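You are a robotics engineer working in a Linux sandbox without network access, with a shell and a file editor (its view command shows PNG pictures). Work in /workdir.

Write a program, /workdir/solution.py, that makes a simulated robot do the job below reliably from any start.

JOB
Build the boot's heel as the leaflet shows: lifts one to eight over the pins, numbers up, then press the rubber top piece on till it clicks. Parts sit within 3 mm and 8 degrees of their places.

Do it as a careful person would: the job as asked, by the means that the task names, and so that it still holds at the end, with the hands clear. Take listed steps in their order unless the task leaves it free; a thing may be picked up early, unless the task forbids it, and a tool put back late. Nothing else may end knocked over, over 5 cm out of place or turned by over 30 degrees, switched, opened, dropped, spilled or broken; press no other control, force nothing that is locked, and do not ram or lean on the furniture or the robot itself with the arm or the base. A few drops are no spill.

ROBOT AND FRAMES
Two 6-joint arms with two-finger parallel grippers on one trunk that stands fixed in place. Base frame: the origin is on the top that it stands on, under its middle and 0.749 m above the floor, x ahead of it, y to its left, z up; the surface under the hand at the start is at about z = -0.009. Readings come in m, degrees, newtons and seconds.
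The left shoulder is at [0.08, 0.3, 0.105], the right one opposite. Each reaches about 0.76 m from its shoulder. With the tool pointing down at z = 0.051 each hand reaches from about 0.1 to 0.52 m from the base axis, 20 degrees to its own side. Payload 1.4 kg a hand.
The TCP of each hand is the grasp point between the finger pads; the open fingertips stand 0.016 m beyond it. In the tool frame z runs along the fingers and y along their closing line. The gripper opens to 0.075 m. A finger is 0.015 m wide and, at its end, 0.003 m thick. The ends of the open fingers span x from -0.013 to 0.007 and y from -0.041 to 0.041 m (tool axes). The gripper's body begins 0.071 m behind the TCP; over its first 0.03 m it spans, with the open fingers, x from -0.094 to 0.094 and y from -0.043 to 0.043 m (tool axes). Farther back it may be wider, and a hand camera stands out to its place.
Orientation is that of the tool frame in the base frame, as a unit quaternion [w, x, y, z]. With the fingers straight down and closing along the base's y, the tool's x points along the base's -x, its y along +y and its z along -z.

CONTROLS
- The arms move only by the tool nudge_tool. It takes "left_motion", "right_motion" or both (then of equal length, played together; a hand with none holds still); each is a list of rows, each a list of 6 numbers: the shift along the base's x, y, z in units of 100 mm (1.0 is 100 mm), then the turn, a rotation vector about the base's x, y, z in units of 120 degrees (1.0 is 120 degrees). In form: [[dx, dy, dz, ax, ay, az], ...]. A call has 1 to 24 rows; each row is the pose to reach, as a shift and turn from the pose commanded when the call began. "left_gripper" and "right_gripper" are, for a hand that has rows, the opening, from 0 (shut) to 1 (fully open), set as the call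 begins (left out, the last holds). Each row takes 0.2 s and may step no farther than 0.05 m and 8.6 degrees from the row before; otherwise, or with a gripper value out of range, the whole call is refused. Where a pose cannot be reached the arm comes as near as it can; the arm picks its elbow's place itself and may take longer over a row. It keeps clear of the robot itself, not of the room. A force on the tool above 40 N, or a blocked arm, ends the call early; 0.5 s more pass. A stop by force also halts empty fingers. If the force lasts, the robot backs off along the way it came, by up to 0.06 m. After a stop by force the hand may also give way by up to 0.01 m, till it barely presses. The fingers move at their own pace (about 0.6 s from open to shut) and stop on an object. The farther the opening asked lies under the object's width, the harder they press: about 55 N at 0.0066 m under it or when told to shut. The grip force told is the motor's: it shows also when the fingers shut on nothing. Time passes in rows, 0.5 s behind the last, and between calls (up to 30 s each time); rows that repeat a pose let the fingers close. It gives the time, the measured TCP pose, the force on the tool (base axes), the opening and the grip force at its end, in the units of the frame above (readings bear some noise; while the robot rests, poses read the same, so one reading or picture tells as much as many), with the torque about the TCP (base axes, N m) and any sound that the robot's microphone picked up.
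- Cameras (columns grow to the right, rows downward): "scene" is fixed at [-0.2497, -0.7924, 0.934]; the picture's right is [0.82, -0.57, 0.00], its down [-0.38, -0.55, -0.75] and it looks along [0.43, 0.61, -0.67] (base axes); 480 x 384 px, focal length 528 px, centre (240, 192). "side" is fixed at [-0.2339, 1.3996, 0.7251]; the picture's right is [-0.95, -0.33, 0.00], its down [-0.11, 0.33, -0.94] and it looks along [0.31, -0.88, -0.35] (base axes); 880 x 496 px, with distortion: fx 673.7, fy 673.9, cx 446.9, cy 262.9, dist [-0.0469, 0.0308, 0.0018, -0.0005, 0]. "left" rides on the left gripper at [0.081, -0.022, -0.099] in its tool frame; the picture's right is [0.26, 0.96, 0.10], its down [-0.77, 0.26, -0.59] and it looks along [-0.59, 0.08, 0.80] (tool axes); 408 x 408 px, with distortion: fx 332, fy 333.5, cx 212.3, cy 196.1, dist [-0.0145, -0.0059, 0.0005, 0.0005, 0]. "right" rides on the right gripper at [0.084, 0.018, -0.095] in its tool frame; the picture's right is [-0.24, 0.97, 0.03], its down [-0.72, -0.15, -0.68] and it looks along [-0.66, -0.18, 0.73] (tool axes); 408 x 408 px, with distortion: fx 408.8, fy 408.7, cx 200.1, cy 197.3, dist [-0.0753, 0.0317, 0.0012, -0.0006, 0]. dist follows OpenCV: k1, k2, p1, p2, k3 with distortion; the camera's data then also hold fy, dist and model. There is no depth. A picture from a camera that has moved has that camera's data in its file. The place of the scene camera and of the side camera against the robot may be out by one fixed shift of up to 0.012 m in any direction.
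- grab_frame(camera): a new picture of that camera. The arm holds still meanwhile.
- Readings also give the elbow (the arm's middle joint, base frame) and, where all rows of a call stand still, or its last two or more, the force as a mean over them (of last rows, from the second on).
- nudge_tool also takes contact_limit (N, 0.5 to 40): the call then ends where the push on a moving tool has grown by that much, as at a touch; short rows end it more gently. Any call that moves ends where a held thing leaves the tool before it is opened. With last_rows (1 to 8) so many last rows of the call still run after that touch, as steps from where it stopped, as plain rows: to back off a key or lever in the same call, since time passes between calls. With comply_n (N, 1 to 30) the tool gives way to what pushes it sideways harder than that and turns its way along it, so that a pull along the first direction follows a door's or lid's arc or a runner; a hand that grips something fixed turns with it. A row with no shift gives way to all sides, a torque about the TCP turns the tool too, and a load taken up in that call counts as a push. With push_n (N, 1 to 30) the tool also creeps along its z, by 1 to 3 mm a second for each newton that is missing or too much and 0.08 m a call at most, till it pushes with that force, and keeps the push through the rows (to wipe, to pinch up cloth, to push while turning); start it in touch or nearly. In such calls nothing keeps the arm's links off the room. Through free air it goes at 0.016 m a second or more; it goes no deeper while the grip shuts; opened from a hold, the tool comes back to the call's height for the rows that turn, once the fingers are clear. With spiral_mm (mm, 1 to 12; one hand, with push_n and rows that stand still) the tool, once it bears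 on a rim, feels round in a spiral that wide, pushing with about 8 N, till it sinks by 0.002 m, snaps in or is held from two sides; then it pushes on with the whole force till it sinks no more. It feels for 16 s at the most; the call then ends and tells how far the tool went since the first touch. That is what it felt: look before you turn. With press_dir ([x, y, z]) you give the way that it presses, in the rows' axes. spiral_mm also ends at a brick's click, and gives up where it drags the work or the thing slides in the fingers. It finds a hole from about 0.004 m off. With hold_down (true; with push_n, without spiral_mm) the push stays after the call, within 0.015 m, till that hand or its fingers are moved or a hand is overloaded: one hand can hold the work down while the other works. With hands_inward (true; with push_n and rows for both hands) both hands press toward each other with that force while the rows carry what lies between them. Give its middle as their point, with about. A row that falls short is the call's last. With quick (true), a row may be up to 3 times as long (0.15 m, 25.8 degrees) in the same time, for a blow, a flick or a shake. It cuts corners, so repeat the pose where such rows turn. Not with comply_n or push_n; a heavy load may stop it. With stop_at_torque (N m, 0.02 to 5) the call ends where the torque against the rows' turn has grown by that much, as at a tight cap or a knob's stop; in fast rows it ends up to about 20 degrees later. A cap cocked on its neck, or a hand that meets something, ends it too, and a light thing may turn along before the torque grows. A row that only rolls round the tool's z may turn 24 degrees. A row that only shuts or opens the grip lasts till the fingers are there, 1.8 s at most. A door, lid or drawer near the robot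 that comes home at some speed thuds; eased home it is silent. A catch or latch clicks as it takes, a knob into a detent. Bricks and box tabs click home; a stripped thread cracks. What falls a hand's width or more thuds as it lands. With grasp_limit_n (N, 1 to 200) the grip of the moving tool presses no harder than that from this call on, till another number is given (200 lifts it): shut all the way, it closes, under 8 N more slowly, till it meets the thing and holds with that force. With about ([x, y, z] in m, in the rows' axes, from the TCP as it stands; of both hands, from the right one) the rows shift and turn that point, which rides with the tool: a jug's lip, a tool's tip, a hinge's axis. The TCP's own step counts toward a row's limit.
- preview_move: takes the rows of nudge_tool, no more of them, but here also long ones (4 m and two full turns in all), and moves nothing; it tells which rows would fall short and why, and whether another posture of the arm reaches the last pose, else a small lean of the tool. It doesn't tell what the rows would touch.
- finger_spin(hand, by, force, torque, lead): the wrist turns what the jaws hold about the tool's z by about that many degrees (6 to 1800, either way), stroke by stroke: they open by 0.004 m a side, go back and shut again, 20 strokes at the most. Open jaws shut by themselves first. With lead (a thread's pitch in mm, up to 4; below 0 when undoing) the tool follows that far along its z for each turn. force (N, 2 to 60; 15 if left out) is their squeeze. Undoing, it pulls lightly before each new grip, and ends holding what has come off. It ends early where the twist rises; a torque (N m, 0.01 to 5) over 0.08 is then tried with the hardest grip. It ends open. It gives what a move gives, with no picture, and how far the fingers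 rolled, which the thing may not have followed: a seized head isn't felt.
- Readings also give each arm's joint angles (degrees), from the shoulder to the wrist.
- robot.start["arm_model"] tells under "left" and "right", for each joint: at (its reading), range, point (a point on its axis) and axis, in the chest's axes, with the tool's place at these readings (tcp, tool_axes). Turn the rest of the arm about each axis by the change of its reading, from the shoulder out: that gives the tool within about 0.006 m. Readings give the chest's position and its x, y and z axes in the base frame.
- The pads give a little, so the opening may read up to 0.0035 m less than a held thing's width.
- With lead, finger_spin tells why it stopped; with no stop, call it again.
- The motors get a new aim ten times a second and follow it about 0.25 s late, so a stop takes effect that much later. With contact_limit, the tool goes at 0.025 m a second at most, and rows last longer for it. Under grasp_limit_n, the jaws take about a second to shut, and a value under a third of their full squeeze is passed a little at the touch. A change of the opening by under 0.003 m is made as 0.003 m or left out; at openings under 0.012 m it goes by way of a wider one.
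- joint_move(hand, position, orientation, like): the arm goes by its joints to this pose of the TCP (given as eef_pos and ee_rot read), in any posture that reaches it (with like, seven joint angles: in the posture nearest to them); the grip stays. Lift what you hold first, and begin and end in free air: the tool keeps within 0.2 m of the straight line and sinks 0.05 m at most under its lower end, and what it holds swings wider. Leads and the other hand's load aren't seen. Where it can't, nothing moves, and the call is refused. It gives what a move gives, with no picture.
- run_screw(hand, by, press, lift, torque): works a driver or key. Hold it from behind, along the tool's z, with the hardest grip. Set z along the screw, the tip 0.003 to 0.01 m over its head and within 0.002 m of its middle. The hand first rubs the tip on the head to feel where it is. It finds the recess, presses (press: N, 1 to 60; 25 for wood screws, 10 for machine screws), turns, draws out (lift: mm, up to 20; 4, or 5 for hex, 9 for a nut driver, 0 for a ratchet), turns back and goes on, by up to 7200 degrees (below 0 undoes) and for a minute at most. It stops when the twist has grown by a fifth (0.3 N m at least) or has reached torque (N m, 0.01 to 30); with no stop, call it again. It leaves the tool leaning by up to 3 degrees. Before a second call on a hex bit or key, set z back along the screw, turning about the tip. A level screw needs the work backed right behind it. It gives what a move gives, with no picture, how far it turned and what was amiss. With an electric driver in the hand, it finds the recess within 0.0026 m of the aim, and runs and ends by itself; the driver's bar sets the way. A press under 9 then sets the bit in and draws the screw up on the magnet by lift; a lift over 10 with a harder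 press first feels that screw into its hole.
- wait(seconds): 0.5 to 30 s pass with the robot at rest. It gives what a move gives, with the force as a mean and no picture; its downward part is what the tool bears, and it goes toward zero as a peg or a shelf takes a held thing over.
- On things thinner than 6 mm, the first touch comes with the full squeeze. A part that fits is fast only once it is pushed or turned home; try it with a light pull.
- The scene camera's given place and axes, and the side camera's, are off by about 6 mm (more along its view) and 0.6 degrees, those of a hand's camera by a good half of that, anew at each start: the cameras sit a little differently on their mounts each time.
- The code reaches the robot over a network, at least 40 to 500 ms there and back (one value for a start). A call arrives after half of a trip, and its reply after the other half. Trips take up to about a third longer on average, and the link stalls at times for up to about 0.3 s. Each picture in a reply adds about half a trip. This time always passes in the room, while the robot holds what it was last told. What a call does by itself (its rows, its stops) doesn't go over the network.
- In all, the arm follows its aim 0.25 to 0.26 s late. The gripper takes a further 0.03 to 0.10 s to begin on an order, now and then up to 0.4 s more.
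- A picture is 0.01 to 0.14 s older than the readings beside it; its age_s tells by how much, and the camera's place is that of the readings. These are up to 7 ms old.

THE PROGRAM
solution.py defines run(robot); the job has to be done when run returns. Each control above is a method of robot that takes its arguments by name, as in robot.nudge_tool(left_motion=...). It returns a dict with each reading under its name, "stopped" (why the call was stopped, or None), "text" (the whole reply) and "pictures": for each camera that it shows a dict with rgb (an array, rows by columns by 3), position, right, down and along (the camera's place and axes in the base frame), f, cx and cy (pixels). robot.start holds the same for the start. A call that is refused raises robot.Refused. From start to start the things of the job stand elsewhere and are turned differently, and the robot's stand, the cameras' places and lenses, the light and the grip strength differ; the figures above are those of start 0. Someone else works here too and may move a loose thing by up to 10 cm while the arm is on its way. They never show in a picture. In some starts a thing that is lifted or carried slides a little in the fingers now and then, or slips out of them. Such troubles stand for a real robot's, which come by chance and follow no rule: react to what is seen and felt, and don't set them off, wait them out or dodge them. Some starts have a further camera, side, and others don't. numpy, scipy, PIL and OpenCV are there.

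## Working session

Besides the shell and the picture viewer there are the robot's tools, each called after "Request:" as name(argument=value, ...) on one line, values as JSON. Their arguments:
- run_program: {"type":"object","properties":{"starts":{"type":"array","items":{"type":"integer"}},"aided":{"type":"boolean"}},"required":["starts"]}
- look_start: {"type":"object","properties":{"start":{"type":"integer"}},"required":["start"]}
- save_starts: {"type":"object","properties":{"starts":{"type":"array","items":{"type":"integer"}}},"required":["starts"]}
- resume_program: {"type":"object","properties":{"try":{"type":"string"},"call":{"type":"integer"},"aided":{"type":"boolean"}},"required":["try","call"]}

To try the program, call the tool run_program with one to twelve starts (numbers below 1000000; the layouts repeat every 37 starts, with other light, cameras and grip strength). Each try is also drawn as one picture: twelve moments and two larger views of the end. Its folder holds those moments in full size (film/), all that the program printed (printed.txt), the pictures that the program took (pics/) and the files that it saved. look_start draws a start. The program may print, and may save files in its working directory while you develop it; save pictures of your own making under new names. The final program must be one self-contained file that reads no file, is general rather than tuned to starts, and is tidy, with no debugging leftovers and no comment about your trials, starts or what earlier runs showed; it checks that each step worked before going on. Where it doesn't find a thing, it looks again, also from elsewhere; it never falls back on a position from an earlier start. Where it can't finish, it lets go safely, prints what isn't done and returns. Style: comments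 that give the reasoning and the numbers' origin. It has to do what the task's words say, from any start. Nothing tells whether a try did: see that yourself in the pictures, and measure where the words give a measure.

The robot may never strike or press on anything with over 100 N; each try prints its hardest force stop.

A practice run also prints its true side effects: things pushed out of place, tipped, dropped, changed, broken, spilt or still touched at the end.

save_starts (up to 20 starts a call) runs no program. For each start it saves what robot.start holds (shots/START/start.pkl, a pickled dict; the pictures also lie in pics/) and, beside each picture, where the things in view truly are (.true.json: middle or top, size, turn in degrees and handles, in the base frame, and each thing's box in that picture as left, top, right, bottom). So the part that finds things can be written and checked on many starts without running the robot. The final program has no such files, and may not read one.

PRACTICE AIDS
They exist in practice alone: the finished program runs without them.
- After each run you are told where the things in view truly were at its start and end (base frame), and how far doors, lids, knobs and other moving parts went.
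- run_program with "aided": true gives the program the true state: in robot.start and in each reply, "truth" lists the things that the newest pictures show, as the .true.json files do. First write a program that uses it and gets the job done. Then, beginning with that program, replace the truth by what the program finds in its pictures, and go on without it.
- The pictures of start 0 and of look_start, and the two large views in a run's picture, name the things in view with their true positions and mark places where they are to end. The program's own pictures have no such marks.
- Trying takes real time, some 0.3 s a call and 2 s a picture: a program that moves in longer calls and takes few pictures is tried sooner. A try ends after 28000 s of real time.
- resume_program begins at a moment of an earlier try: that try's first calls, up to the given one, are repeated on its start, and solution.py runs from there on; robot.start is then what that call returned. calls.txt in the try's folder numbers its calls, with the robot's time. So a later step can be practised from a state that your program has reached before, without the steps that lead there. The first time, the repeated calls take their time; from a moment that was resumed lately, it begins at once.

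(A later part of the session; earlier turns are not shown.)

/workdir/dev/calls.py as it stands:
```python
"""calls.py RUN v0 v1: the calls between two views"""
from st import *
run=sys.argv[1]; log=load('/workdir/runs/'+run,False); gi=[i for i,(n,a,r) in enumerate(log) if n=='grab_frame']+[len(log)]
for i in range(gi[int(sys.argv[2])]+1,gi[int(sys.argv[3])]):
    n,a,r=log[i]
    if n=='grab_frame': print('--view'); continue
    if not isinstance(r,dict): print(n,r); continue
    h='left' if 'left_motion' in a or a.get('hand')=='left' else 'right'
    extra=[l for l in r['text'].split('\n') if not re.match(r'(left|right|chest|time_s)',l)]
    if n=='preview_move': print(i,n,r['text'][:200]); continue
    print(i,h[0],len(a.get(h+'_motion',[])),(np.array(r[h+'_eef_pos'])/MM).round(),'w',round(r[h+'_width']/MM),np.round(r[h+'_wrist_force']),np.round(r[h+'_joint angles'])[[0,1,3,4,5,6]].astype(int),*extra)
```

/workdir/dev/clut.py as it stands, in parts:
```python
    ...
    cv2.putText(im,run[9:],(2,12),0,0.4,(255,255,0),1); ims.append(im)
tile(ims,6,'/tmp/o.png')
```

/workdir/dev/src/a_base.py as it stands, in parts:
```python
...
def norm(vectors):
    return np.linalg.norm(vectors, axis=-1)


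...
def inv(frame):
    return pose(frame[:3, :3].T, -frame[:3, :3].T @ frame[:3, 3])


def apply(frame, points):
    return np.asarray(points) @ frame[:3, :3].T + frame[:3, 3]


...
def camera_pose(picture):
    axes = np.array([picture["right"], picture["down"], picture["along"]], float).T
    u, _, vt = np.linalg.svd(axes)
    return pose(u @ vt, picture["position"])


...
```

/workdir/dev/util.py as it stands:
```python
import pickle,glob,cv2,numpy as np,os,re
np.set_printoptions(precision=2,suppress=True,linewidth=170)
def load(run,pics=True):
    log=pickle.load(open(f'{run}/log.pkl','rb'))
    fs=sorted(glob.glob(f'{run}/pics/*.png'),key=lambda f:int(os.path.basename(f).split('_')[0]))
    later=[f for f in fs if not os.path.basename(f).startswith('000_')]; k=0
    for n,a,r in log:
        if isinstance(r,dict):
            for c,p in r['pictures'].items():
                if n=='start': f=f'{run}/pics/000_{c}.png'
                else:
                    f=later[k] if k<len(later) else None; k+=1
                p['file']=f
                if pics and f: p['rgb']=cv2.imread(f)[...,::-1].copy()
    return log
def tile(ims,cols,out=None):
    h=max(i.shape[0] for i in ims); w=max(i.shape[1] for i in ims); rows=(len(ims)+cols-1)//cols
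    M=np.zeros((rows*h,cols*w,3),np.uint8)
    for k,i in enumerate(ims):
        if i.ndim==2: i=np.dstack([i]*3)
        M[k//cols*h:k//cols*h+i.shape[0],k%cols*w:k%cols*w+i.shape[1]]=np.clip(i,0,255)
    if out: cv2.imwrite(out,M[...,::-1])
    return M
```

View /workdir/runs/036_start1007/film.png

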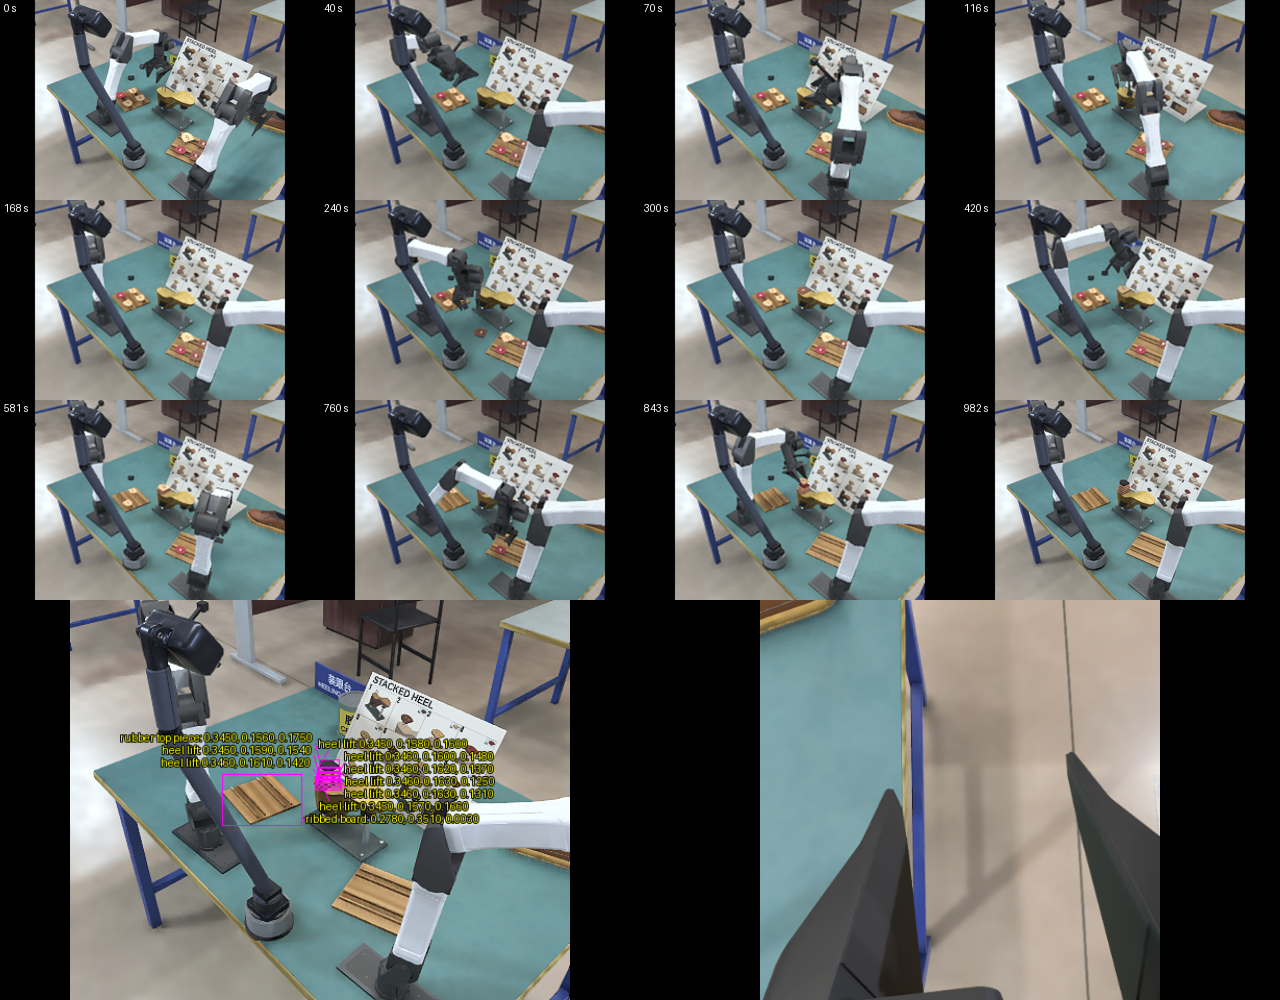

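```bash
cd /workdir/dev && export OMP_NUM_THREADS=1; python3 calls.py 033_start157 61 65 | cut -c1-140; head -c 900 ../runs/036_start1005/calls.txt
```

```text
212 l 5 [144. 207.  68.] w 64 [ 3. -1. -0.] [ 26 -11 132  72  80  26]
213 l 9 [145. 206.  35.] w 64 [-0.  1.  2.] [ 27  -8 138  63  80  26]
--view
215 l 9 [144. 205.  23.] w 64 [1. 2. 6.] [ 27  -6 140  60  80  26]
216 l 3 [144. 206.  23.] w 64 [-1.  0.  7.] [ 27  -6 140  60  81  26]
217 l 3 [145. 206.  22.] w 64 [-0.  0. 10.] [ 27  -6 140  60  81  26]
218 l 3 [145. 205.  22.] w 64 [-0.  1. 11.] [ 27  -6 140  60  81  26]
219 l 1 [144. 205.  23.] w 64 [0. 2. 6.] [ 27  -6 140  60  80  26]
220 l 5 [144. 205.  23.] w 74 [ 1. -0.  6.] [ 27  -6 140  60  80  26]
221 l 6 [144. 206.  60.] w 74 [ 0. -0. -3.] [ 26 -10 134  70  80  26]
222 l 0 [144. 205.  59.] w 74 [-1.  0.  0.] [ 26 -10 134  70  80  26]
223 l 5 [144. 205.  59.] w 64 [-1. -0.  0.] [ 26 -10 134  70  80  26]
224 preview_move every row is in reach
225 preview_move every row is in reach
226 l 6 [146. 207.  62.] w 74 [-4.  0. -1.] [ 24  -6 132  72  79  24]
--view
228 l 5 [146. 207.  62.] w 64 [-3. -0. -1.] [ 24  -6 132  72  79  24]
229 l 9 [143. 206.  34.] w 64 [-1.  2.  0.] [ 25  -2 136  65  78  24]
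230 l 9 [147. 207.  36.] w 64 [-0.  1.  2.] [ 24  -3 136  65  79  23]
231 l 9 [146. 207.  35.] w 64 [0. 1. 2.] [ 25  -3 136  65  79  23]
232 l 9 [145. 205.  35.] w 64 [1. 1. 1.] [ 25  -2 135  65  78  24]
--view
234 l 10 [145. 205.  22.] w 64 [-0.  0.  5.] [ 25   0 137  62  78  24]
235 l 3 [145. 205.  22.] w 64 [1. 1. 6.] [ 25   0 137  62  78  24]
236 l 3 [145. 205.  21.] w 64 [1. 1. 8.] [ 25   0 137  61  78  24]
237 l 3 [145. 205.  21.] w 64 [ 2. -0. 13.] [ 25   0 137  61  78  24]
238 l 1 [145. 205.  22.] w 64 [ 2. -0.  6.] [ 25   0 137  62  78  24]
239 l 5 [144. 205.  22.] w 75 [1. 1. 4.] [ 25   0 137  62  78  24]
240 l 6 [145. 205.  57.] w 75 [ 0.  0. -3.] [ 25  -4 132  71  78  24]
241 l 0 [144. 205.  57.] w 75 [0. 0. 1.] [ 25  -4 132  71  78  24]
242 l 5 [145. 205.  57.] w 65 [ 0. -0. -0.] [ 25  -4 132  71  78  24]
243 preview_move every row is in reach
244 preview_move every row is in reach
245 l 24 [348. 518. 319.] w 65 [-1. -6. -7.] [-58   3  72  82  56 101]
246 l 6 [306. 575. 368.] w 65 [ 0. -3. -5.] [-69   5  62  85  53 112]
247 r 5 [ 305. -579.  364.] w 62 [ 1.  1. -1.] [-70   5  62  85  52 112]
248 preview_move every row is in reach
249 r 5 [ 305. -579.  364.] w 62 [ 1.  1. -3.] [-70   5  62  85  52 112]
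250 preview_move every row is in reach
251 l 5 [306. 575. 368.] w 65 [ 1. -4. -6.] [-69   5  62  85  53 112]
252 preview_move every row is in reach
253 r 5 [ 305. -579.  364.] w 62 [ 2.  0. -2.] [-70   5  62  85  52 112]
254 preview_move every row is in reach
255 l 5 [306. 575. 368.] w 65 [ 1. -4. -4.] [-69   5  62  85  53 112]
256 preview_move every row is in reach
257 preview_move every row is in reach
258 r 24 [ 303. -174.  239.] w 75 [ 0. -1. -1.] [11 -6 87 82 74 46]
259 r 24 [160. 176.  65.] w 75 [-2. -7. -1.] [ 75  32  80  40  77 -11]
1 5.4 s nudge_tool
2 7.1 s nudge_tool
3 12.5 s nudge_tool
4 14.3 s nudge_tool
5 15.8 s nudge_tool
6 15.9 s grab_frame
7 17.5 s nudge_tool
8 17.5 s grab_frame
9 19.1 s nudge_tool
10 19.2 s grab_frame
11 20.8 s nudge_tool
12 20.8 s grab_frame
13 22.4 s nudge_tool
14 22.4 s grab_frame
15 24.0 s nudge_tool
16 24.1 s grab_frame
17 25.7 s nudge_tool
18 25.7 s grab_frame
19 31.1 s nudge_tool
20 33.9 s nudge_tool
21 33.9 s grab_frame
22 35.5 s nudge_tool
23 35.5 s grab_frame
24 37.1 s nudge_tool
25 37.2 s grab_frame
26 38.8 s nudge_tool
27 38.8 s grab_frame
28 40.4 s nudge_tool
29 40.5 s grab_frame
30 42.0 s nudge_tool
31 42.1 s grab_frame
32 43.7 s nudge_tool
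33 43.7 s grab_frame
34 49.1 s nudge_tool
35 51.9 s nudge_tool
36 53.5 s nudge_tool
37 53.5 s grab_frame
38 55.1 s nudge_tool
39 55.2 s grab_frame
40 56.8 s nudge_tool
41 56.8 s grab_frame
42 58.4 s nudge_tool
43 58.5 s grab_frame
44 60.0 
```

```bash
cd /workdir/dev && export OMP_NUM_THREADS=1; cat > tmp2.py <<'E'
from st import *
ims=[]
for s,p in ((1001,[0.324,0.428,0.002]),(1007,[0.425,0.517,0]),(1012,[0.214,0.369,0])):
    fs=sorted([f for f in glob.glob(f'/workdir/runs/036_start{s}/pics/*_left.png')],key=lambda f:int(os.path.basename(f).split('_')[0]))
    J=[json.load(open(f[:-3]+'json')) for f in fs]
    d=[norm(np.array(j['position'])+0.17*np.array(j['along'])-p) for j in J]
    k=len(fs)-25+int(np.argmin(d[-25:]))
    for i in (k,k+1,k+2):
        im=cv2.imread(fs[i])[...,::-1].copy(); j=J[i]; l=apply(inv(camera_pose(j)),p)
        cv2.drawMarker(im,(int(l[0]/l[2]*j['f']+j['cx']),int(l[1]/l[2]*j['f']+j['cy'])),(255,0,255))
        im=im[::-1,::-1].copy(); cv2.putText(im,'%d %s'%(s,os.path.basename(fs[i])),(3,14),0,0.5,(255,255,0),1); ims.append(cv2.resize(im,(300,300)))
tile(ims,3,'/tmp/o.png')
E
rm -f /tmp/o.png; python3 tmp2.py
```

```text
(no output)
```

View /tmp/o.png

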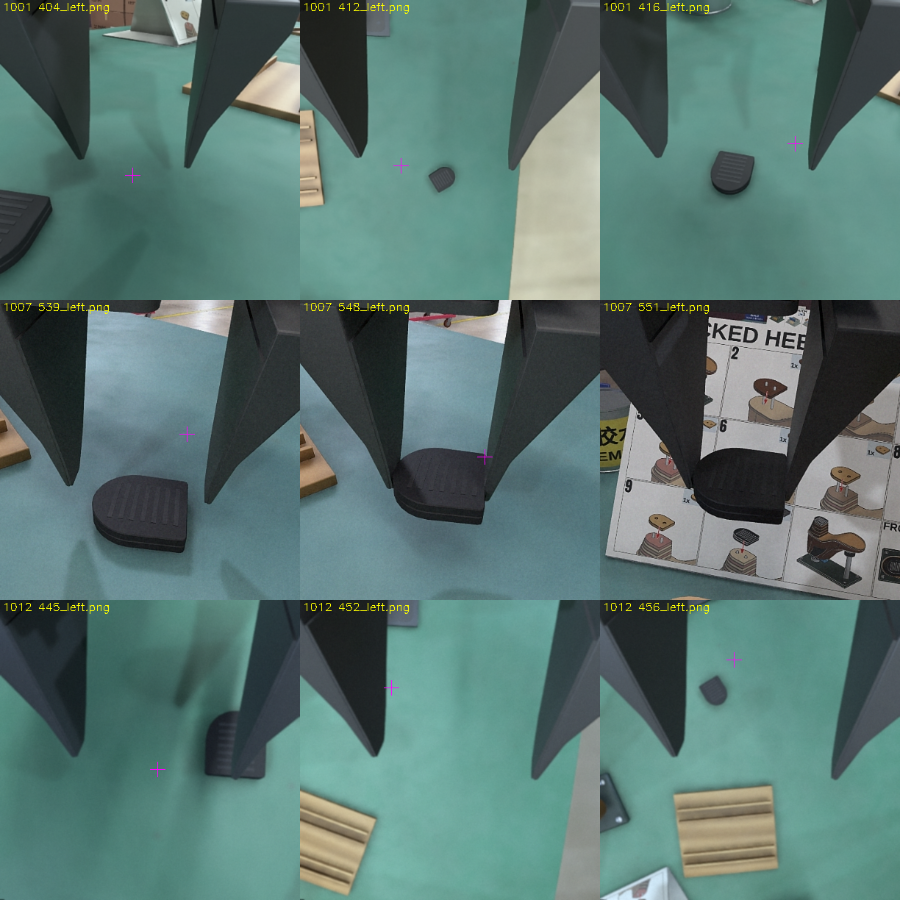

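Request:
run_program(starts=[2046,2047,2050,2057,2058,2060,2061,2062,2064,2065,2066,2068])

```text
start 2046: the program ran to its end; ended at 1245 s after 672 calls; force stops 0; side effects: none; picture: runs/037_start2046/film.png
truly, at the start (base frame, m): heel lift middle [0.302, -0.198, 0.019], turned -96.0 degrees; heel lift middle [0.241, 0.466, 0.019], turned 76.0 degrees; heel lift middle [0.359, 0.399, 0.019], turned 107.0 degrees; heel lift middle [0.385, -0.101, 0.019], turned 111.0 degrees; heel lift middle [0.261, 0.377, 0.019], turned 105.0 degrees; heel lift middle [0.393, -0.192, 0.019], turned 100.0 degrees; heel lift middle [0.293, -0.112, 0.019], turned -78.0 degrees; heel lift middle [0.332, 0.479, 0.019], turned 98.0 degrees; rubber top piece middle [0.44, 0.586, 0.003], turned 65.0 degrees; ribbed board middle [0.345, -0.152, 0.008], turned -85.0 degrees; ribbed board middle [0.294, 0.437, 0.008], turned -77.0 degrees; sneaker middle [0.624, -0.364, 0.046], turned 108.0 degrees
truly, at the end (base frame, m): heel lift middle [0.372, 0.231, 0.128], turned -105.0 degrees; heel lift middle [0.373, 0.229, 0.133], turned -104.0 degrees; heel lift middle [0.372, 0.229, 0.139], turned -105.0 degrees; heel lift middle [0.372, 0.228, 0.145], turned -105.0 degrees; heel lift middle [0.371, 0.227, 0.151], turned -105.0 degrees; heel lift middle [0.371, 0.227, 0.157], turned -105.0 degrees; heel lift middle [0.371, 0.226, 0.163], turned -105.0 degrees; heel lift middle [0.371, 0.224, 0.168], turned -105.0 degrees; rubber top piece middle [0.371, 0.224, 0.177], turned -105.0 degrees; ribbed board middle [0.294, 0.437, 0.008], turned -77.0 degrees
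Part 6: it is no longer where it was.
The heel is built: eight lifts, and the top piece has clicked home.

start 2047: the program ran to its end; ended at 829 s after 503 calls; force stops 0; side effects: none; picture: runs/037_start2047/film.png
truly, at the start (base frame, m): heel lift middle [0.162, -0.172, 0.012], turned -85.0 degrees; heel lift middle [0.298, 0.474, 0.012], turned -125.0 degrees; heel lift middle [0.246, 0.393, 0.012], turned 56.0 degrees; heel lift middle [0.245, -0.182, 0.012], turned 91.0 degrees; heel lift middle [0.334, 0.356, 0.012], turned -130.0 degrees; heel lift middle [0.155, -0.097, 0.012], turned 82.0 degrees; heel lift middle [0.365, 0.429, 0.012], turned 58.0 degrees; heel lift middle [0.243, -0.093, 0.012], turned -94.0 degrees; rubber top piece middle [0.385, 0.612, -0.002], turned 148.0 degrees; ribbed board middle [0.312, 0.414, 0.002], turned -116.0 degrees; sneaker middle [0.625, -0.401, 0.04], turned 126.0 degrees; ribbed board middle [0.201, -0.14, 0.002], turned -89.0 degrees; heel leaflet middle [0.602, 0.048, 0.133], turned -89.0 degrees
truly, at the end (base frame, m): heel lift middle [0.352, 0.182, 0.122], turned -100.0 degrees; heel lift middle [0.352, 0.181, 0.127], turned -101.0 degrees; heel lift middle [0.352, 0.18, 0.133], turned -101.0 degrees; heel lift middle [0.352, 0.18, 0.139], turned -101.0 degrees; heel lift middle [0.352, 0.179, 0.145], turned -101.0 degrees; heel lift middle [0.352, 0.178, 0.151], turned -101.0 degrees; heel lift middle [0.352, 0.177, 0.157], turned -100.0 degrees; heel lift middle [0.351, 0.176, 0.162], turned -101.0 degrees; rubber top piece middle [0.351, 0.175, 0.171], turned -101.0 degrees; ribbed board middle [0.314, 0.417, 0.002], turned -115.0 degrees
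The heel is built: eight lifts, and the top piece has clicked home.

start 2050: the program ran to its end; ended at 1125 s after 574 calls; force stops 0; side effects: none; picture: runs/037_start2050/film.png
truly, at the start (base frame, m): heel lift middle [0.439, -0.22, 0.018], turned -128.0 degrees; heel lift middle [0.196, 0.315, 0.018], turned 110.0 degrees; heel lift middle [0.51, -0.26, 0.018], turned -72.0 degrees; heel lift middle [0.543, -0.179, 0.018], turned -105.0 degrees; heel lift middle [0.215, 0.236, 0.018], turned -63.0 degrees; heel lift middle [0.293, 0.259, 0.018], turned -57.0 degrees; heel lift middle [0.463, -0.153, 0.018], turned 69.0 degrees; heel lift middle [0.27, 0.337, 0.018], turned -64.0 degrees; rubber top piece middle [0.268, 0.45, 0.004], turned -1.0 degrees; ribbed board middle [0.49, -0.205, 0.007], turned -110.0 degrees; ribbed board middle [0.244, 0.285, 0.007], turned -73.0 degrees; sealed cement tin middle [0.653, 0.413, 0.06], turned -32.0 degrees; sneaker middle [0.728, -0.297, 0.048], turned 76.0 degrees; heel leaflet middle [0.687, 0.081, 0.122], turned -76.0 degrees
truly, at the end (base frame, m): heel lift middle [0.311, 0.102, 0.125], turned -80.0 degrees; heel lift middle [0.311, 0.102, 0.131], turned -81.0 degrees; heel lift middle [0.311, 0.101, 0.137], turned -80.0 degrees; heel lift middle [0.311, 0.1, 0.142], turned -80.0 degrees; heel lift middle [0.311, 0.099, 0.148], turned -80.0 degrees; heel lift middle [0.312, 0.098, 0.154], turned -81.0 degrees; heel lift middle [0.312, 0.098, 0.16], turned -81.0 degrees; heel lift middle [0.312, 0.097, 0.166], turned -81.0 degrees; rubber top piece middle [0.312, 0.096, 0.174], turned -81.0 degrees
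Part 3: it is no longer where it was.
The heel is built: eight lifts, and the top piece has clicked home.

start 2057: the program ran to its end; ended at 874 s after 461 calls; force stops 0; side effects: none; picture: runs/037_start2057/film.png
truly, at the start (base frame, m): heel lift middle [0.358, -0.251, 0.02], turned 107.0 degrees; heel lift middle [0.386, 0.252, 0.02], turned -80.0 degrees; heel lift middle [0.325, 0.365, 0.02], turned 70.0 degrees; heel lift middle [0.401, -0.135, 0.02], turned -54.0 degrees; heel lift middle [0.298, 0.279, 0.02], turned -105.0 degrees; heel lift middle [0.33, -0.159, 0.02], turned 109.0 degrees; heel lift middle [0.431, -0.228, 0.02], turned 107.0 degrees; heel lift middle [0.408, 0.341, 0.02], turned -103.0 degrees; rubber top piece middle [0.194, 0.407, 0.004], turned 110.0 degrees; ribbed board middle [0.354, 0.305, 0.008], turned -107.0 degrees; ribbed board middle [0.379, -0.191, 0.008], turned -74.0 degrees; sneaker middle [0.657, -0.355, 0.046], turned 130.0 degrees; sealed cement tin middle [0.686, 0.394, 0.065], turned -12.0 degrees; heel leaflet middle [0.676, 0.01, 0.124], turned -81.0 degrees
truly, at the end (base frame, m): heel lift middle [0.305, 0.12, 0.123], turned -91.0 degrees; heel lift middle [0.305, 0.119, 0.128], turned -92.0 degrees; heel lift middle [0.305, 0.119, 0.134], turned -91.0 degrees; heel lift middle [0.305, 0.118, 0.139], turned -89.0 degrees; heel lift middle [0.305, 0.117, 0.145], turned -91.0 degrees; heel lift middle [0.305, 0.117, 0.151], turned -89.0 degrees; heel lift middle [0.305, 0.116, 0.156], turned -90.0 degrees; heel lift middle [0.305, 0.114, 0.162], turned -90.0 degrees; rubber top piece middle [0.305, 0.114, 0.17], turned -90.0 degrees; ribbed board middle [0.354,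 0.305, 0.008], turned -107.0 degrees
The heel is built: eight lifts, and the top piece has clicked home.

start 2058: the program ran to its end; ended at 889 s after 505 calls; force stops 0; side effects: none; picture: runs/037_start2058/film.png
truly, at the start (base frame, m): heel lift middle [0.351, 0.178, 0.016], turned 91.0 degrees; heel lift middle [0.257, 0.275, 0.016], turned 73.0 degrees; heel lift middle [0.282, -0.287, 0.016], turned 83.0 degrees; heel lift middle [0.379, -0.218, 0.016], turned -86.0 degrees; heel lift middle [0.253, 0.186, 0.016], turned -89.0 degrees; heel lift middle [0.293, -0.211, 0.016], turned -95.0 degrees; heel lift middle [0.347, 0.269, 0.016], turned -89.0 degrees; heel lift middle [0.364, -0.311, 0.016], turned 70.0 degrees; rubber top piece middle [0.472, 0.229, 0.002], turned 50.0 degrees; ribbed board middle [0.33, -0.259, 0.006], turned -101.0 degrees; ribbed board middle [0.302, 0.226, 0.006], turned -91.0 degrees; heel leaflet middle [0.592, -0.101, 0.138], turned -102.0 degrees; sneaker middle [0.606, -0.567, 0.046], turned 60.0 degrees; sealed cement tin middle [0.775, 0.252, 0.06], turned 39.0 degrees
truly, at the end (base frame, m): heel lift middle [0.315, 0.033, 0.128], turned -103.0 degrees; heel lift middle [0.314, 0.032, 0.134], turned -103.0 degrees; heel lift middle [0.315, 0.032, 0.139], turned -104.0 degrees; heel lift middle [0.314, 0.03, 0.145], turned -103.0 degrees; heel lift middle [0.314, 0.03, 0.151], turned -103.0 degrees; heel lift middle [0.314, 0.029, 0.157], turned -103.0 degrees; heel lift middle [0.314, 0.028, 0.163], turned -103.0 degrees; heel lift middle [0.313, 0.027, 0.169], turned -103.0 degrees; rubber top piece middle [0.313, 0.026, 0.178], turned -104.0 degrees; sneaker middle [0.606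, -0.567, 0.046], turned 60.0 degrees
Part 9: it is no longer where it was.
The heel is built: eight lifts, and the top piece has clicked home.

start 2060: the program ran to its end; ended at 937 s after 526 calls; force stops 0; side effects: none; picture: runs/037_start2060/film.png
truly, at the start (base frame, m): heel lift middle [0.358, -0.295, 0.01], turned -85.0 degrees; heel lift middle [0.351, 0.129, 0.01], turned -79.0 degrees; heel lift middle [0.253, 0.215, 0.01], turned -73.0 degrees; heel lift middle [0.259, 0.123, 0.01], turned -85.0 degrees; heel lift middle [0.442, -0.292, 0.01], turned 121.0 degrees; heel lift middle [0.44, -0.202, 0.01], turned 115.0 degrees; heel lift middle [0.34, 0.213, 0.01], turned 75.0 degrees; heel lift middle [0.343, -0.208, 0.01], turned 93.0 degrees; rubber top piece middle [0.452, 0.189, -0.005], turned -118.0 degrees; ribbed board middle [0.397, -0.254, -0.001], turned -84.0 degrees; ribbed board middle [0.301, 0.167, -0.001], turned -88.0 degrees; sealed cement tin middle [0.696, 0.376, 0.06], turned -3.0 degrees; sneaker middle [0.748, -0.354, 0.037], turned 101.0 degrees; heel leaflet middle [0.673, 0.027, 0.13], turned -82.0 degrees
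truly, at the end (base frame, m): heel lift middle [0.327, 0.033, 0.118], turned -82.0 degrees; heel lift middle [0.328, 0.032, 0.124], turned -83.0 degrees; heel lift middle [0.328, 0.032, 0.13], turned -83.0 degrees; heel lift middle [0.328, 0.031, 0.136], turned -83.0 degrees; heel lift middle [0.328, 0.03, 0.142], turned -84.0 degrees; heel lift middle [0.328, 0.029, 0.148], turned -84.0 degrees; heel lift middle [0.328, 0.028, 0.153], turned -84.0 degrees; heel lift middle [0.329, 0.027, 0.159], turned -83.0 degrees; rubber top piece middle [0.328, 0.027, 0.168], turned -83.0 degrees
Part 5: it is no longer where it was.
The heel is built: eight lifts, and the top piece has clicked home.

start 2061: the program ran to its end; ended at 663 s after 387 calls; force stops 0; side effects: none; picture: runs/037_start2061/film.png
truly, at the start (base frame, m): heel lift middle [0.329, -0.482, 0.014], turned 149.0 degrees; heel lift middle [0.23, 0.053, 0.014], turned 60.0 degrees; heel lift middle [0.323, 0.033, 0.014], turned -119.0 degrees; heel lift middle [0.31, -0.611, 0.014], turned -65.0 degrees; heel lift middle [0.295, -0.053, 0.014], turned -115.0 degrees; heel lift middle [0.259, -0.544, 0.014], turned 133.0 degrees; heel lift middle [0.211, -0.019, 0.014], turned -123.0 degrees; heel lift middle [0.382, -0.551, 0.014], turned -44.0 degrees; rubber top piece middle [0.231, 0.158, -0.001], turned -52.0 degrees; ribbed board middle [0.318, -0.548, 0.003], turned -47.0 degrees; ribbed board middle [0.263, 0.003, 0.003], turned -111.0 degrees; sealed cement tin middle [0.677, 0.102, 0.062], turned 19.0 degrees
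truly, at the end (base frame, m): heel lift middle [0.365, -0.224, 0.116], turned -76.0 degrees; heel lift middle [0.365, -0.225, 0.121], turned -77.0 degrees; heel lift middle [0.365, -0.226, 0.127], turned -76.0 degrees; heel lift middle [0.365, -0.227, 0.132], turned -77.0 degrees; heel lift middle [0.365, -0.228, 0.138], turned -76.0 degrees; heel lift middle [0.365, -0.228, 0.144], turned -76.0 degrees; heel lift middle [0.366, -0.229, 0.149], turned -76.0 degrees; heel lift middle [0.366, -0.23, 0.155], turned -76.0 degrees; rubber top piece middle [0.366, -0.23, 0.163], turned -76.0 degrees; ribbed board middle [0.318, -0.547, 0.003], turned -47.0 degrees
The heel is built: eight lifts, and the top piece has clicked home.

start 2062: the program ran to its end; ended at 1447 s after 833 calls; force stops 0; side effects: none; picture: runs/037_start2062/film.png
truly, at the start (base frame, m): heel lift middle [0.205, -0.189, 0.008], turned -94.0 degrees; heel lift middle [0.25, 0.363, 0.008], turned 94.0 degrees; heel lift middle [0.325, 0.256, 0.008], turned 94.0 degrees; heel lift middle [0.236, 0.271, 0.008], turned 72.0 degrees; heel lift middle [0.3, -0.113, 0.008], turned -89.0 degrees; heel lift middle [0.276, -0.206, 0.008], turned -83.0 degrees; heel lift middle [0.217, -0.102, 0.008], turned 81.0 degrees; heel lift middle [0.335, 0.355, 0.008], turned -102.0 degrees; rubber top piece middle [0.343, 0.532, -0.005], turned -126.0 degrees; ribbed board middle [0.283, 0.315, -0.002], turned -99.0 degrees; ribbed board middle [0.249, -0.155, -0.002], turned -101.0 degrees; sneaker middle [0.645, -0.414, 0.039], turned 49.0 degrees; heel leaflet middle [0.571, 0.045, 0.123], turned -101.0 degrees; sealed cement tin middle [0.802, 0.248, 0.055], turned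 17.0 degrees
truly, at the end (base frame, m): heel lift middle [0.334, 0.124, 0.114], turned -101.0 degrees; heel lift middle [0.334, 0.123, 0.12], turned -102.0 degrees; heel lift middle [0.333, 0.123, 0.125], turned -101.0 degrees; heel lift middle [0.333, 0.122, 0.131], turned -102.0 degrees; heel lift middle [0.333, 0.121, 0.136], turned -102.0 degrees; heel lift middle [0.333, 0.121, 0.142], turned -102.0 degrees; heel lift middle [0.333, 0.12, 0.148], turned -101.0 degrees; heel lift middle [0.333, 0.119, 0.153], turned -103.0 degrees; rubber top piece middle [0.333, 0.118, 0.162], turned -102.0 degrees
Part 1: the arm falls short.
Part 5: it has slid off the pins.
The heel is built: eight lifts, and the top piece has clicked home.

start 2064: the program ran to its end; ended at 960 s after 534 calls; force stops 0; side effects: none; picture: runs/037_start2064/film.png
truly, at the start (base frame, m): heel lift middle [0.489, 0.204, 0.013], turned -112.0 degrees; heel lift middle [0.2, -0.319, 0.013], turned -60.0 degrees; heel lift middle [0.284, -0.361, 0.013], turned 127.0 degrees; heel lift middle [0.388, 0.227, 0.013], turned 135.0 degrees; heel lift middle [0.317, -0.287, 0.013], turned 117.0 degrees; heel lift middle [0.422, 0.155, 0.013], turned 121.0 degrees; heel lift middle [0.239, -0.255, 0.013], turned 75.0 degrees; heel lift middle [0.446, 0.267, 0.013], turned -60.0 degrees; rubber top piece middle [0.402, 0.432, -0.002], turned 24.0 degrees; ribbed board middle [0.434, 0.214, 0.002], turned -60.0 degrees; ribbed board middle [0.258, -0.303, 0.002], turned -115.0 degrees; sneaker middle [0.648, -0.491, 0.041], turned 80.0 degrees; sealed cement tin middle [0.738, 0.246, 0.064], turned -18.0 degrees; heel leaflet middle [0.67, -0.068, 0.136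], turned -96.0 degrees
truly, at the end (base frame, m): heel lift middle [0.311, 0.058, 0.122], turned -96.0 degrees; heel lift middle [0.31, 0.058, 0.127], turned -96.0 degrees; heel lift middle [0.311, 0.057, 0.133], turned -96.0 degrees; heel lift middle [0.31, 0.056, 0.139], turned -96.0 degrees; heel lift middle [0.311, 0.055, 0.145], turned -95.0 degrees; heel lift middle [0.311, 0.054, 0.151], turned -96.0 degrees; heel lift middle [0.31, 0.053, 0.157], turned -96.0 degrees; heel lift middle [0.31, 0.052, 0.163], turned -96.0 degrees; rubber top piece middle [0.31, 0.052, 0.171], turned -97.0 degrees
Part 5: it lies otherwise than before.
The heel is built: eight lifts, and the top piece has clicked home.

start 2065: the program ran to its end; ended at 970 s after 531 calls; force stops 0; side effects: none; picture: runs/037_start2065/film.png
truly, at the start (base frame, m): heel lift middle [0.263, -0.346, 0.011], turned 115.0 degrees; heel lift middle [0.263, 0.256, 0.011], turned 71.0 degrees; heel lift middle [0.236, 0.176, 0.011], turned 48.0 degrees; heel lift middle [0.296, -0.227, 0.011], turned 107.0 degrees; heel lift middle [0.314, 0.143, 0.011], turned 65.0 degrees; heel lift middle [0.341, 0.222, 0.011], turned 73.0 degrees; heel lift middle [0.218, -0.258, 0.011], turned -75.0 degrees; heel lift middle [0.33, -0.306, 0.011], turned 112.0 degrees; rubber top piece middle [0.405, 0.422, -0.004], turned 121.0 degrees; ribbed board middle [0.274, -0.276, 0.0], turned -63.0 degrees; ribbed board middle [0.291, 0.197, 0.0], turned -111.0 degrees; sneaker middle [0.484, -0.485, 0.04], turned 50.0 degrees; heel leaflet middle [0.654, -0.1, 0.123], turned -100.0 degrees; sealed cement tin middle [0.705, 0.196, 0.057], turned -7.0 degrees
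truly, at the end (base frame, m): heel lift middle [0.294, 0.035, 0.119], turned -104.0 degrees; heel lift middle [0.293, 0.034, 0.124], turned -104.0 degrees; heel lift middle [0.293, 0.033, 0.13], turned -104.0 degrees; heel lift middle [0.293, 0.032, 0.136], turned -104.0 degrees; heel lift middle [0.293, 0.032, 0.142], turned -105.0 degrees; heel lift middle [0.293, 0.031, 0.147], turned -104.0 degrees; heel lift middle [0.293, 0.03, 0.153], turned -105.0 degrees; heel lift middle [0.292, 0.029, 0.159], turned -104.0 degrees; rubber top piece middle [0.292, 0.028, 0.167], turned -104.0 degrees; sneaker middle [0.484, -0.485, 0.04], turned 50.0 degrees
The heel is built: eight lifts, and the top piece has clicked home.

start 2066: the program ran to its end; ended at 1238 s after 586 calls; force stops 0; side effects: none; picture: runs/037_start2066/film.png
truly, at the start (base frame, m): heel lift middle [0.167, -0.23, 0.011], turned 59.0 degrees; heel lift middle [0.493, 0.253, 0.011], turned 26.0 degrees; heel lift middle [0.254, -0.26, 0.011], turned 37.0 degrees; heel lift middle [0.28, -0.18, 0.011], turned -102.0 degrees; heel lift middle [0.465, 0.132, 0.011], turned 29.0 degrees; heel lift middle [0.417, 0.208, 0.011], turned 30.0 degrees; heel lift middle [0.544, 0.176, 0.011], turned -157.0 degrees; heel lift middle [0.185, -0.151, 0.011], turned 103.0 degrees; rubber top piece middle [0.244, 0.227, -0.004], turned 23.0 degrees; ribbed board middle [0.487, 0.196, 0.0], turned -150.0 degrees; ribbed board middle [0.222, -0.207, 0.0], turned -106.0 degrees; sneaker middle [0.613, -0.494, 0.041], turned 52.0 degrees; heel leaflet middle [0.69, -0.078, 0.116], turned -100.0 degrees; sealed cement tin middle [0.83, 0.3, 0.056], turned -37.0 degrees
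truly, at the end (base frame, m): heel lift middle [0.351, 0.091, 0.113], turned -104.0 degrees; heel lift middle [0.351, 0.091, 0.119], turned -106.0 degrees; heel lift middle [0.351, 0.09, 0.124], turned -106.0 degrees; heel lift middle [0.35, 0.088, 0.13], turned -105.0 degrees; heel lift middle [0.35, 0.088, 0.136], turned -105.0 degrees; heel lift middle [0.35, 0.087, 0.141], turned -105.0 degrees; heel lift middle [0.35, 0.087, 0.147], turned -105.0 degrees; heel lift middle [0.35, 0.086, 0.152], turned -104.0 degrees; rubber top piece middle [0.35, 0.085, 0.16], turned -104.0 degrees
The heel is built: eight lifts, and the top piece has clicked home.

start 2068: the program ran to its end; ended at 859 s after 465 calls; force stops 0; side effects: none; picture: runs/037_start2068/film.png
truly, at the start (base frame, m): heel lift middle [0.325, -0.282, 0.016], turned 84.0 degrees; heel lift middle [0.234, -0.348, 0.016], turned 126.0 degrees; heel lift middle [0.458, 0.248, 0.016], turned -74.0 degrees; heel lift middle [0.313, -0.366, 0.016], turned 95.0 degrees; heel lift middle [0.24, -0.266, 0.016], turned 77.0 degrees; heel lift middle [0.362, 0.311, 0.016], turned -136.0 degrees; heel lift middle [0.377, 0.233, 0.016], turned -79.0 degrees; heel lift middle [0.43, 0.327, 0.016], turned -69.0 degrees; rubber top piece middle [0.194, 0.374, 0.002], turned 117.0 degrees; ribbed board middle [0.405, 0.276, 0.005], turned -74.0 degrees; ribbed board middle [0.281, -0.309, 0.005], turned -100.0 degrees; sealed cement tin middle [0.703, 0.301, 0.063], turned 10.0 degrees; sneaker middle [0.704, -0.388, 0.043], turned 19.0 degrees; heel leaflet middle [0.66, -0.036, 0.14], turned -86.0 degrees
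truly, at the end (base frame, m): heel lift middle [0.314, 0.046, 0.124], turned -91.0 degrees; heel lift middle [0.314, 0.045, 0.129], turned -90.0 degrees; heel lift middle [0.313, 0.044, 0.135], turned -92.0 degrees; heel lift middle [0.314, 0.043, 0.141], turned -90.0 degrees; heel lift middle [0.314, 0.042, 0.146], turned -92.0 degrees; heel lift middle [0.314, 0.041, 0.152], turned -92.0 degrees; heel lift middle [0.313, 0.041, 0.158], turned -92.0 degrees; heel lift middle [0.313, 0.04, 0.164], turned -92.0 degrees; rubber top piece middle [0.314, 0.039, 0.172], turned -90.0 degrees
The heel is built: eight lifts, and the top piece has clicked home.
```

```bash
cd /workdir; cat dev/src/[a-z]_*.py | diff - solution.py && echo same; wc -l solution.py; ls runs | tail -14; cat runs/037_start2062/printed.txt; ls runs/037_start2062; ls runs/037_start2062/pics | wc -l
```

```text
same
1897 solution.py
036_start1023
036_start1031
037_start2046
037_start2047
037_start2050
037_start2057
037_start2058
037_start2060
037_start2061
037_start2062
037_start2064
037_start2065
037_start2066
037_start2068
Part 1: the arm falls short.
Part 5: it has slid off the pins.
The heel is built: eight lifts, and the top piece has clicked home.
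calls.txt
film
film.png
pics
printed.txt
solution.py
360
```

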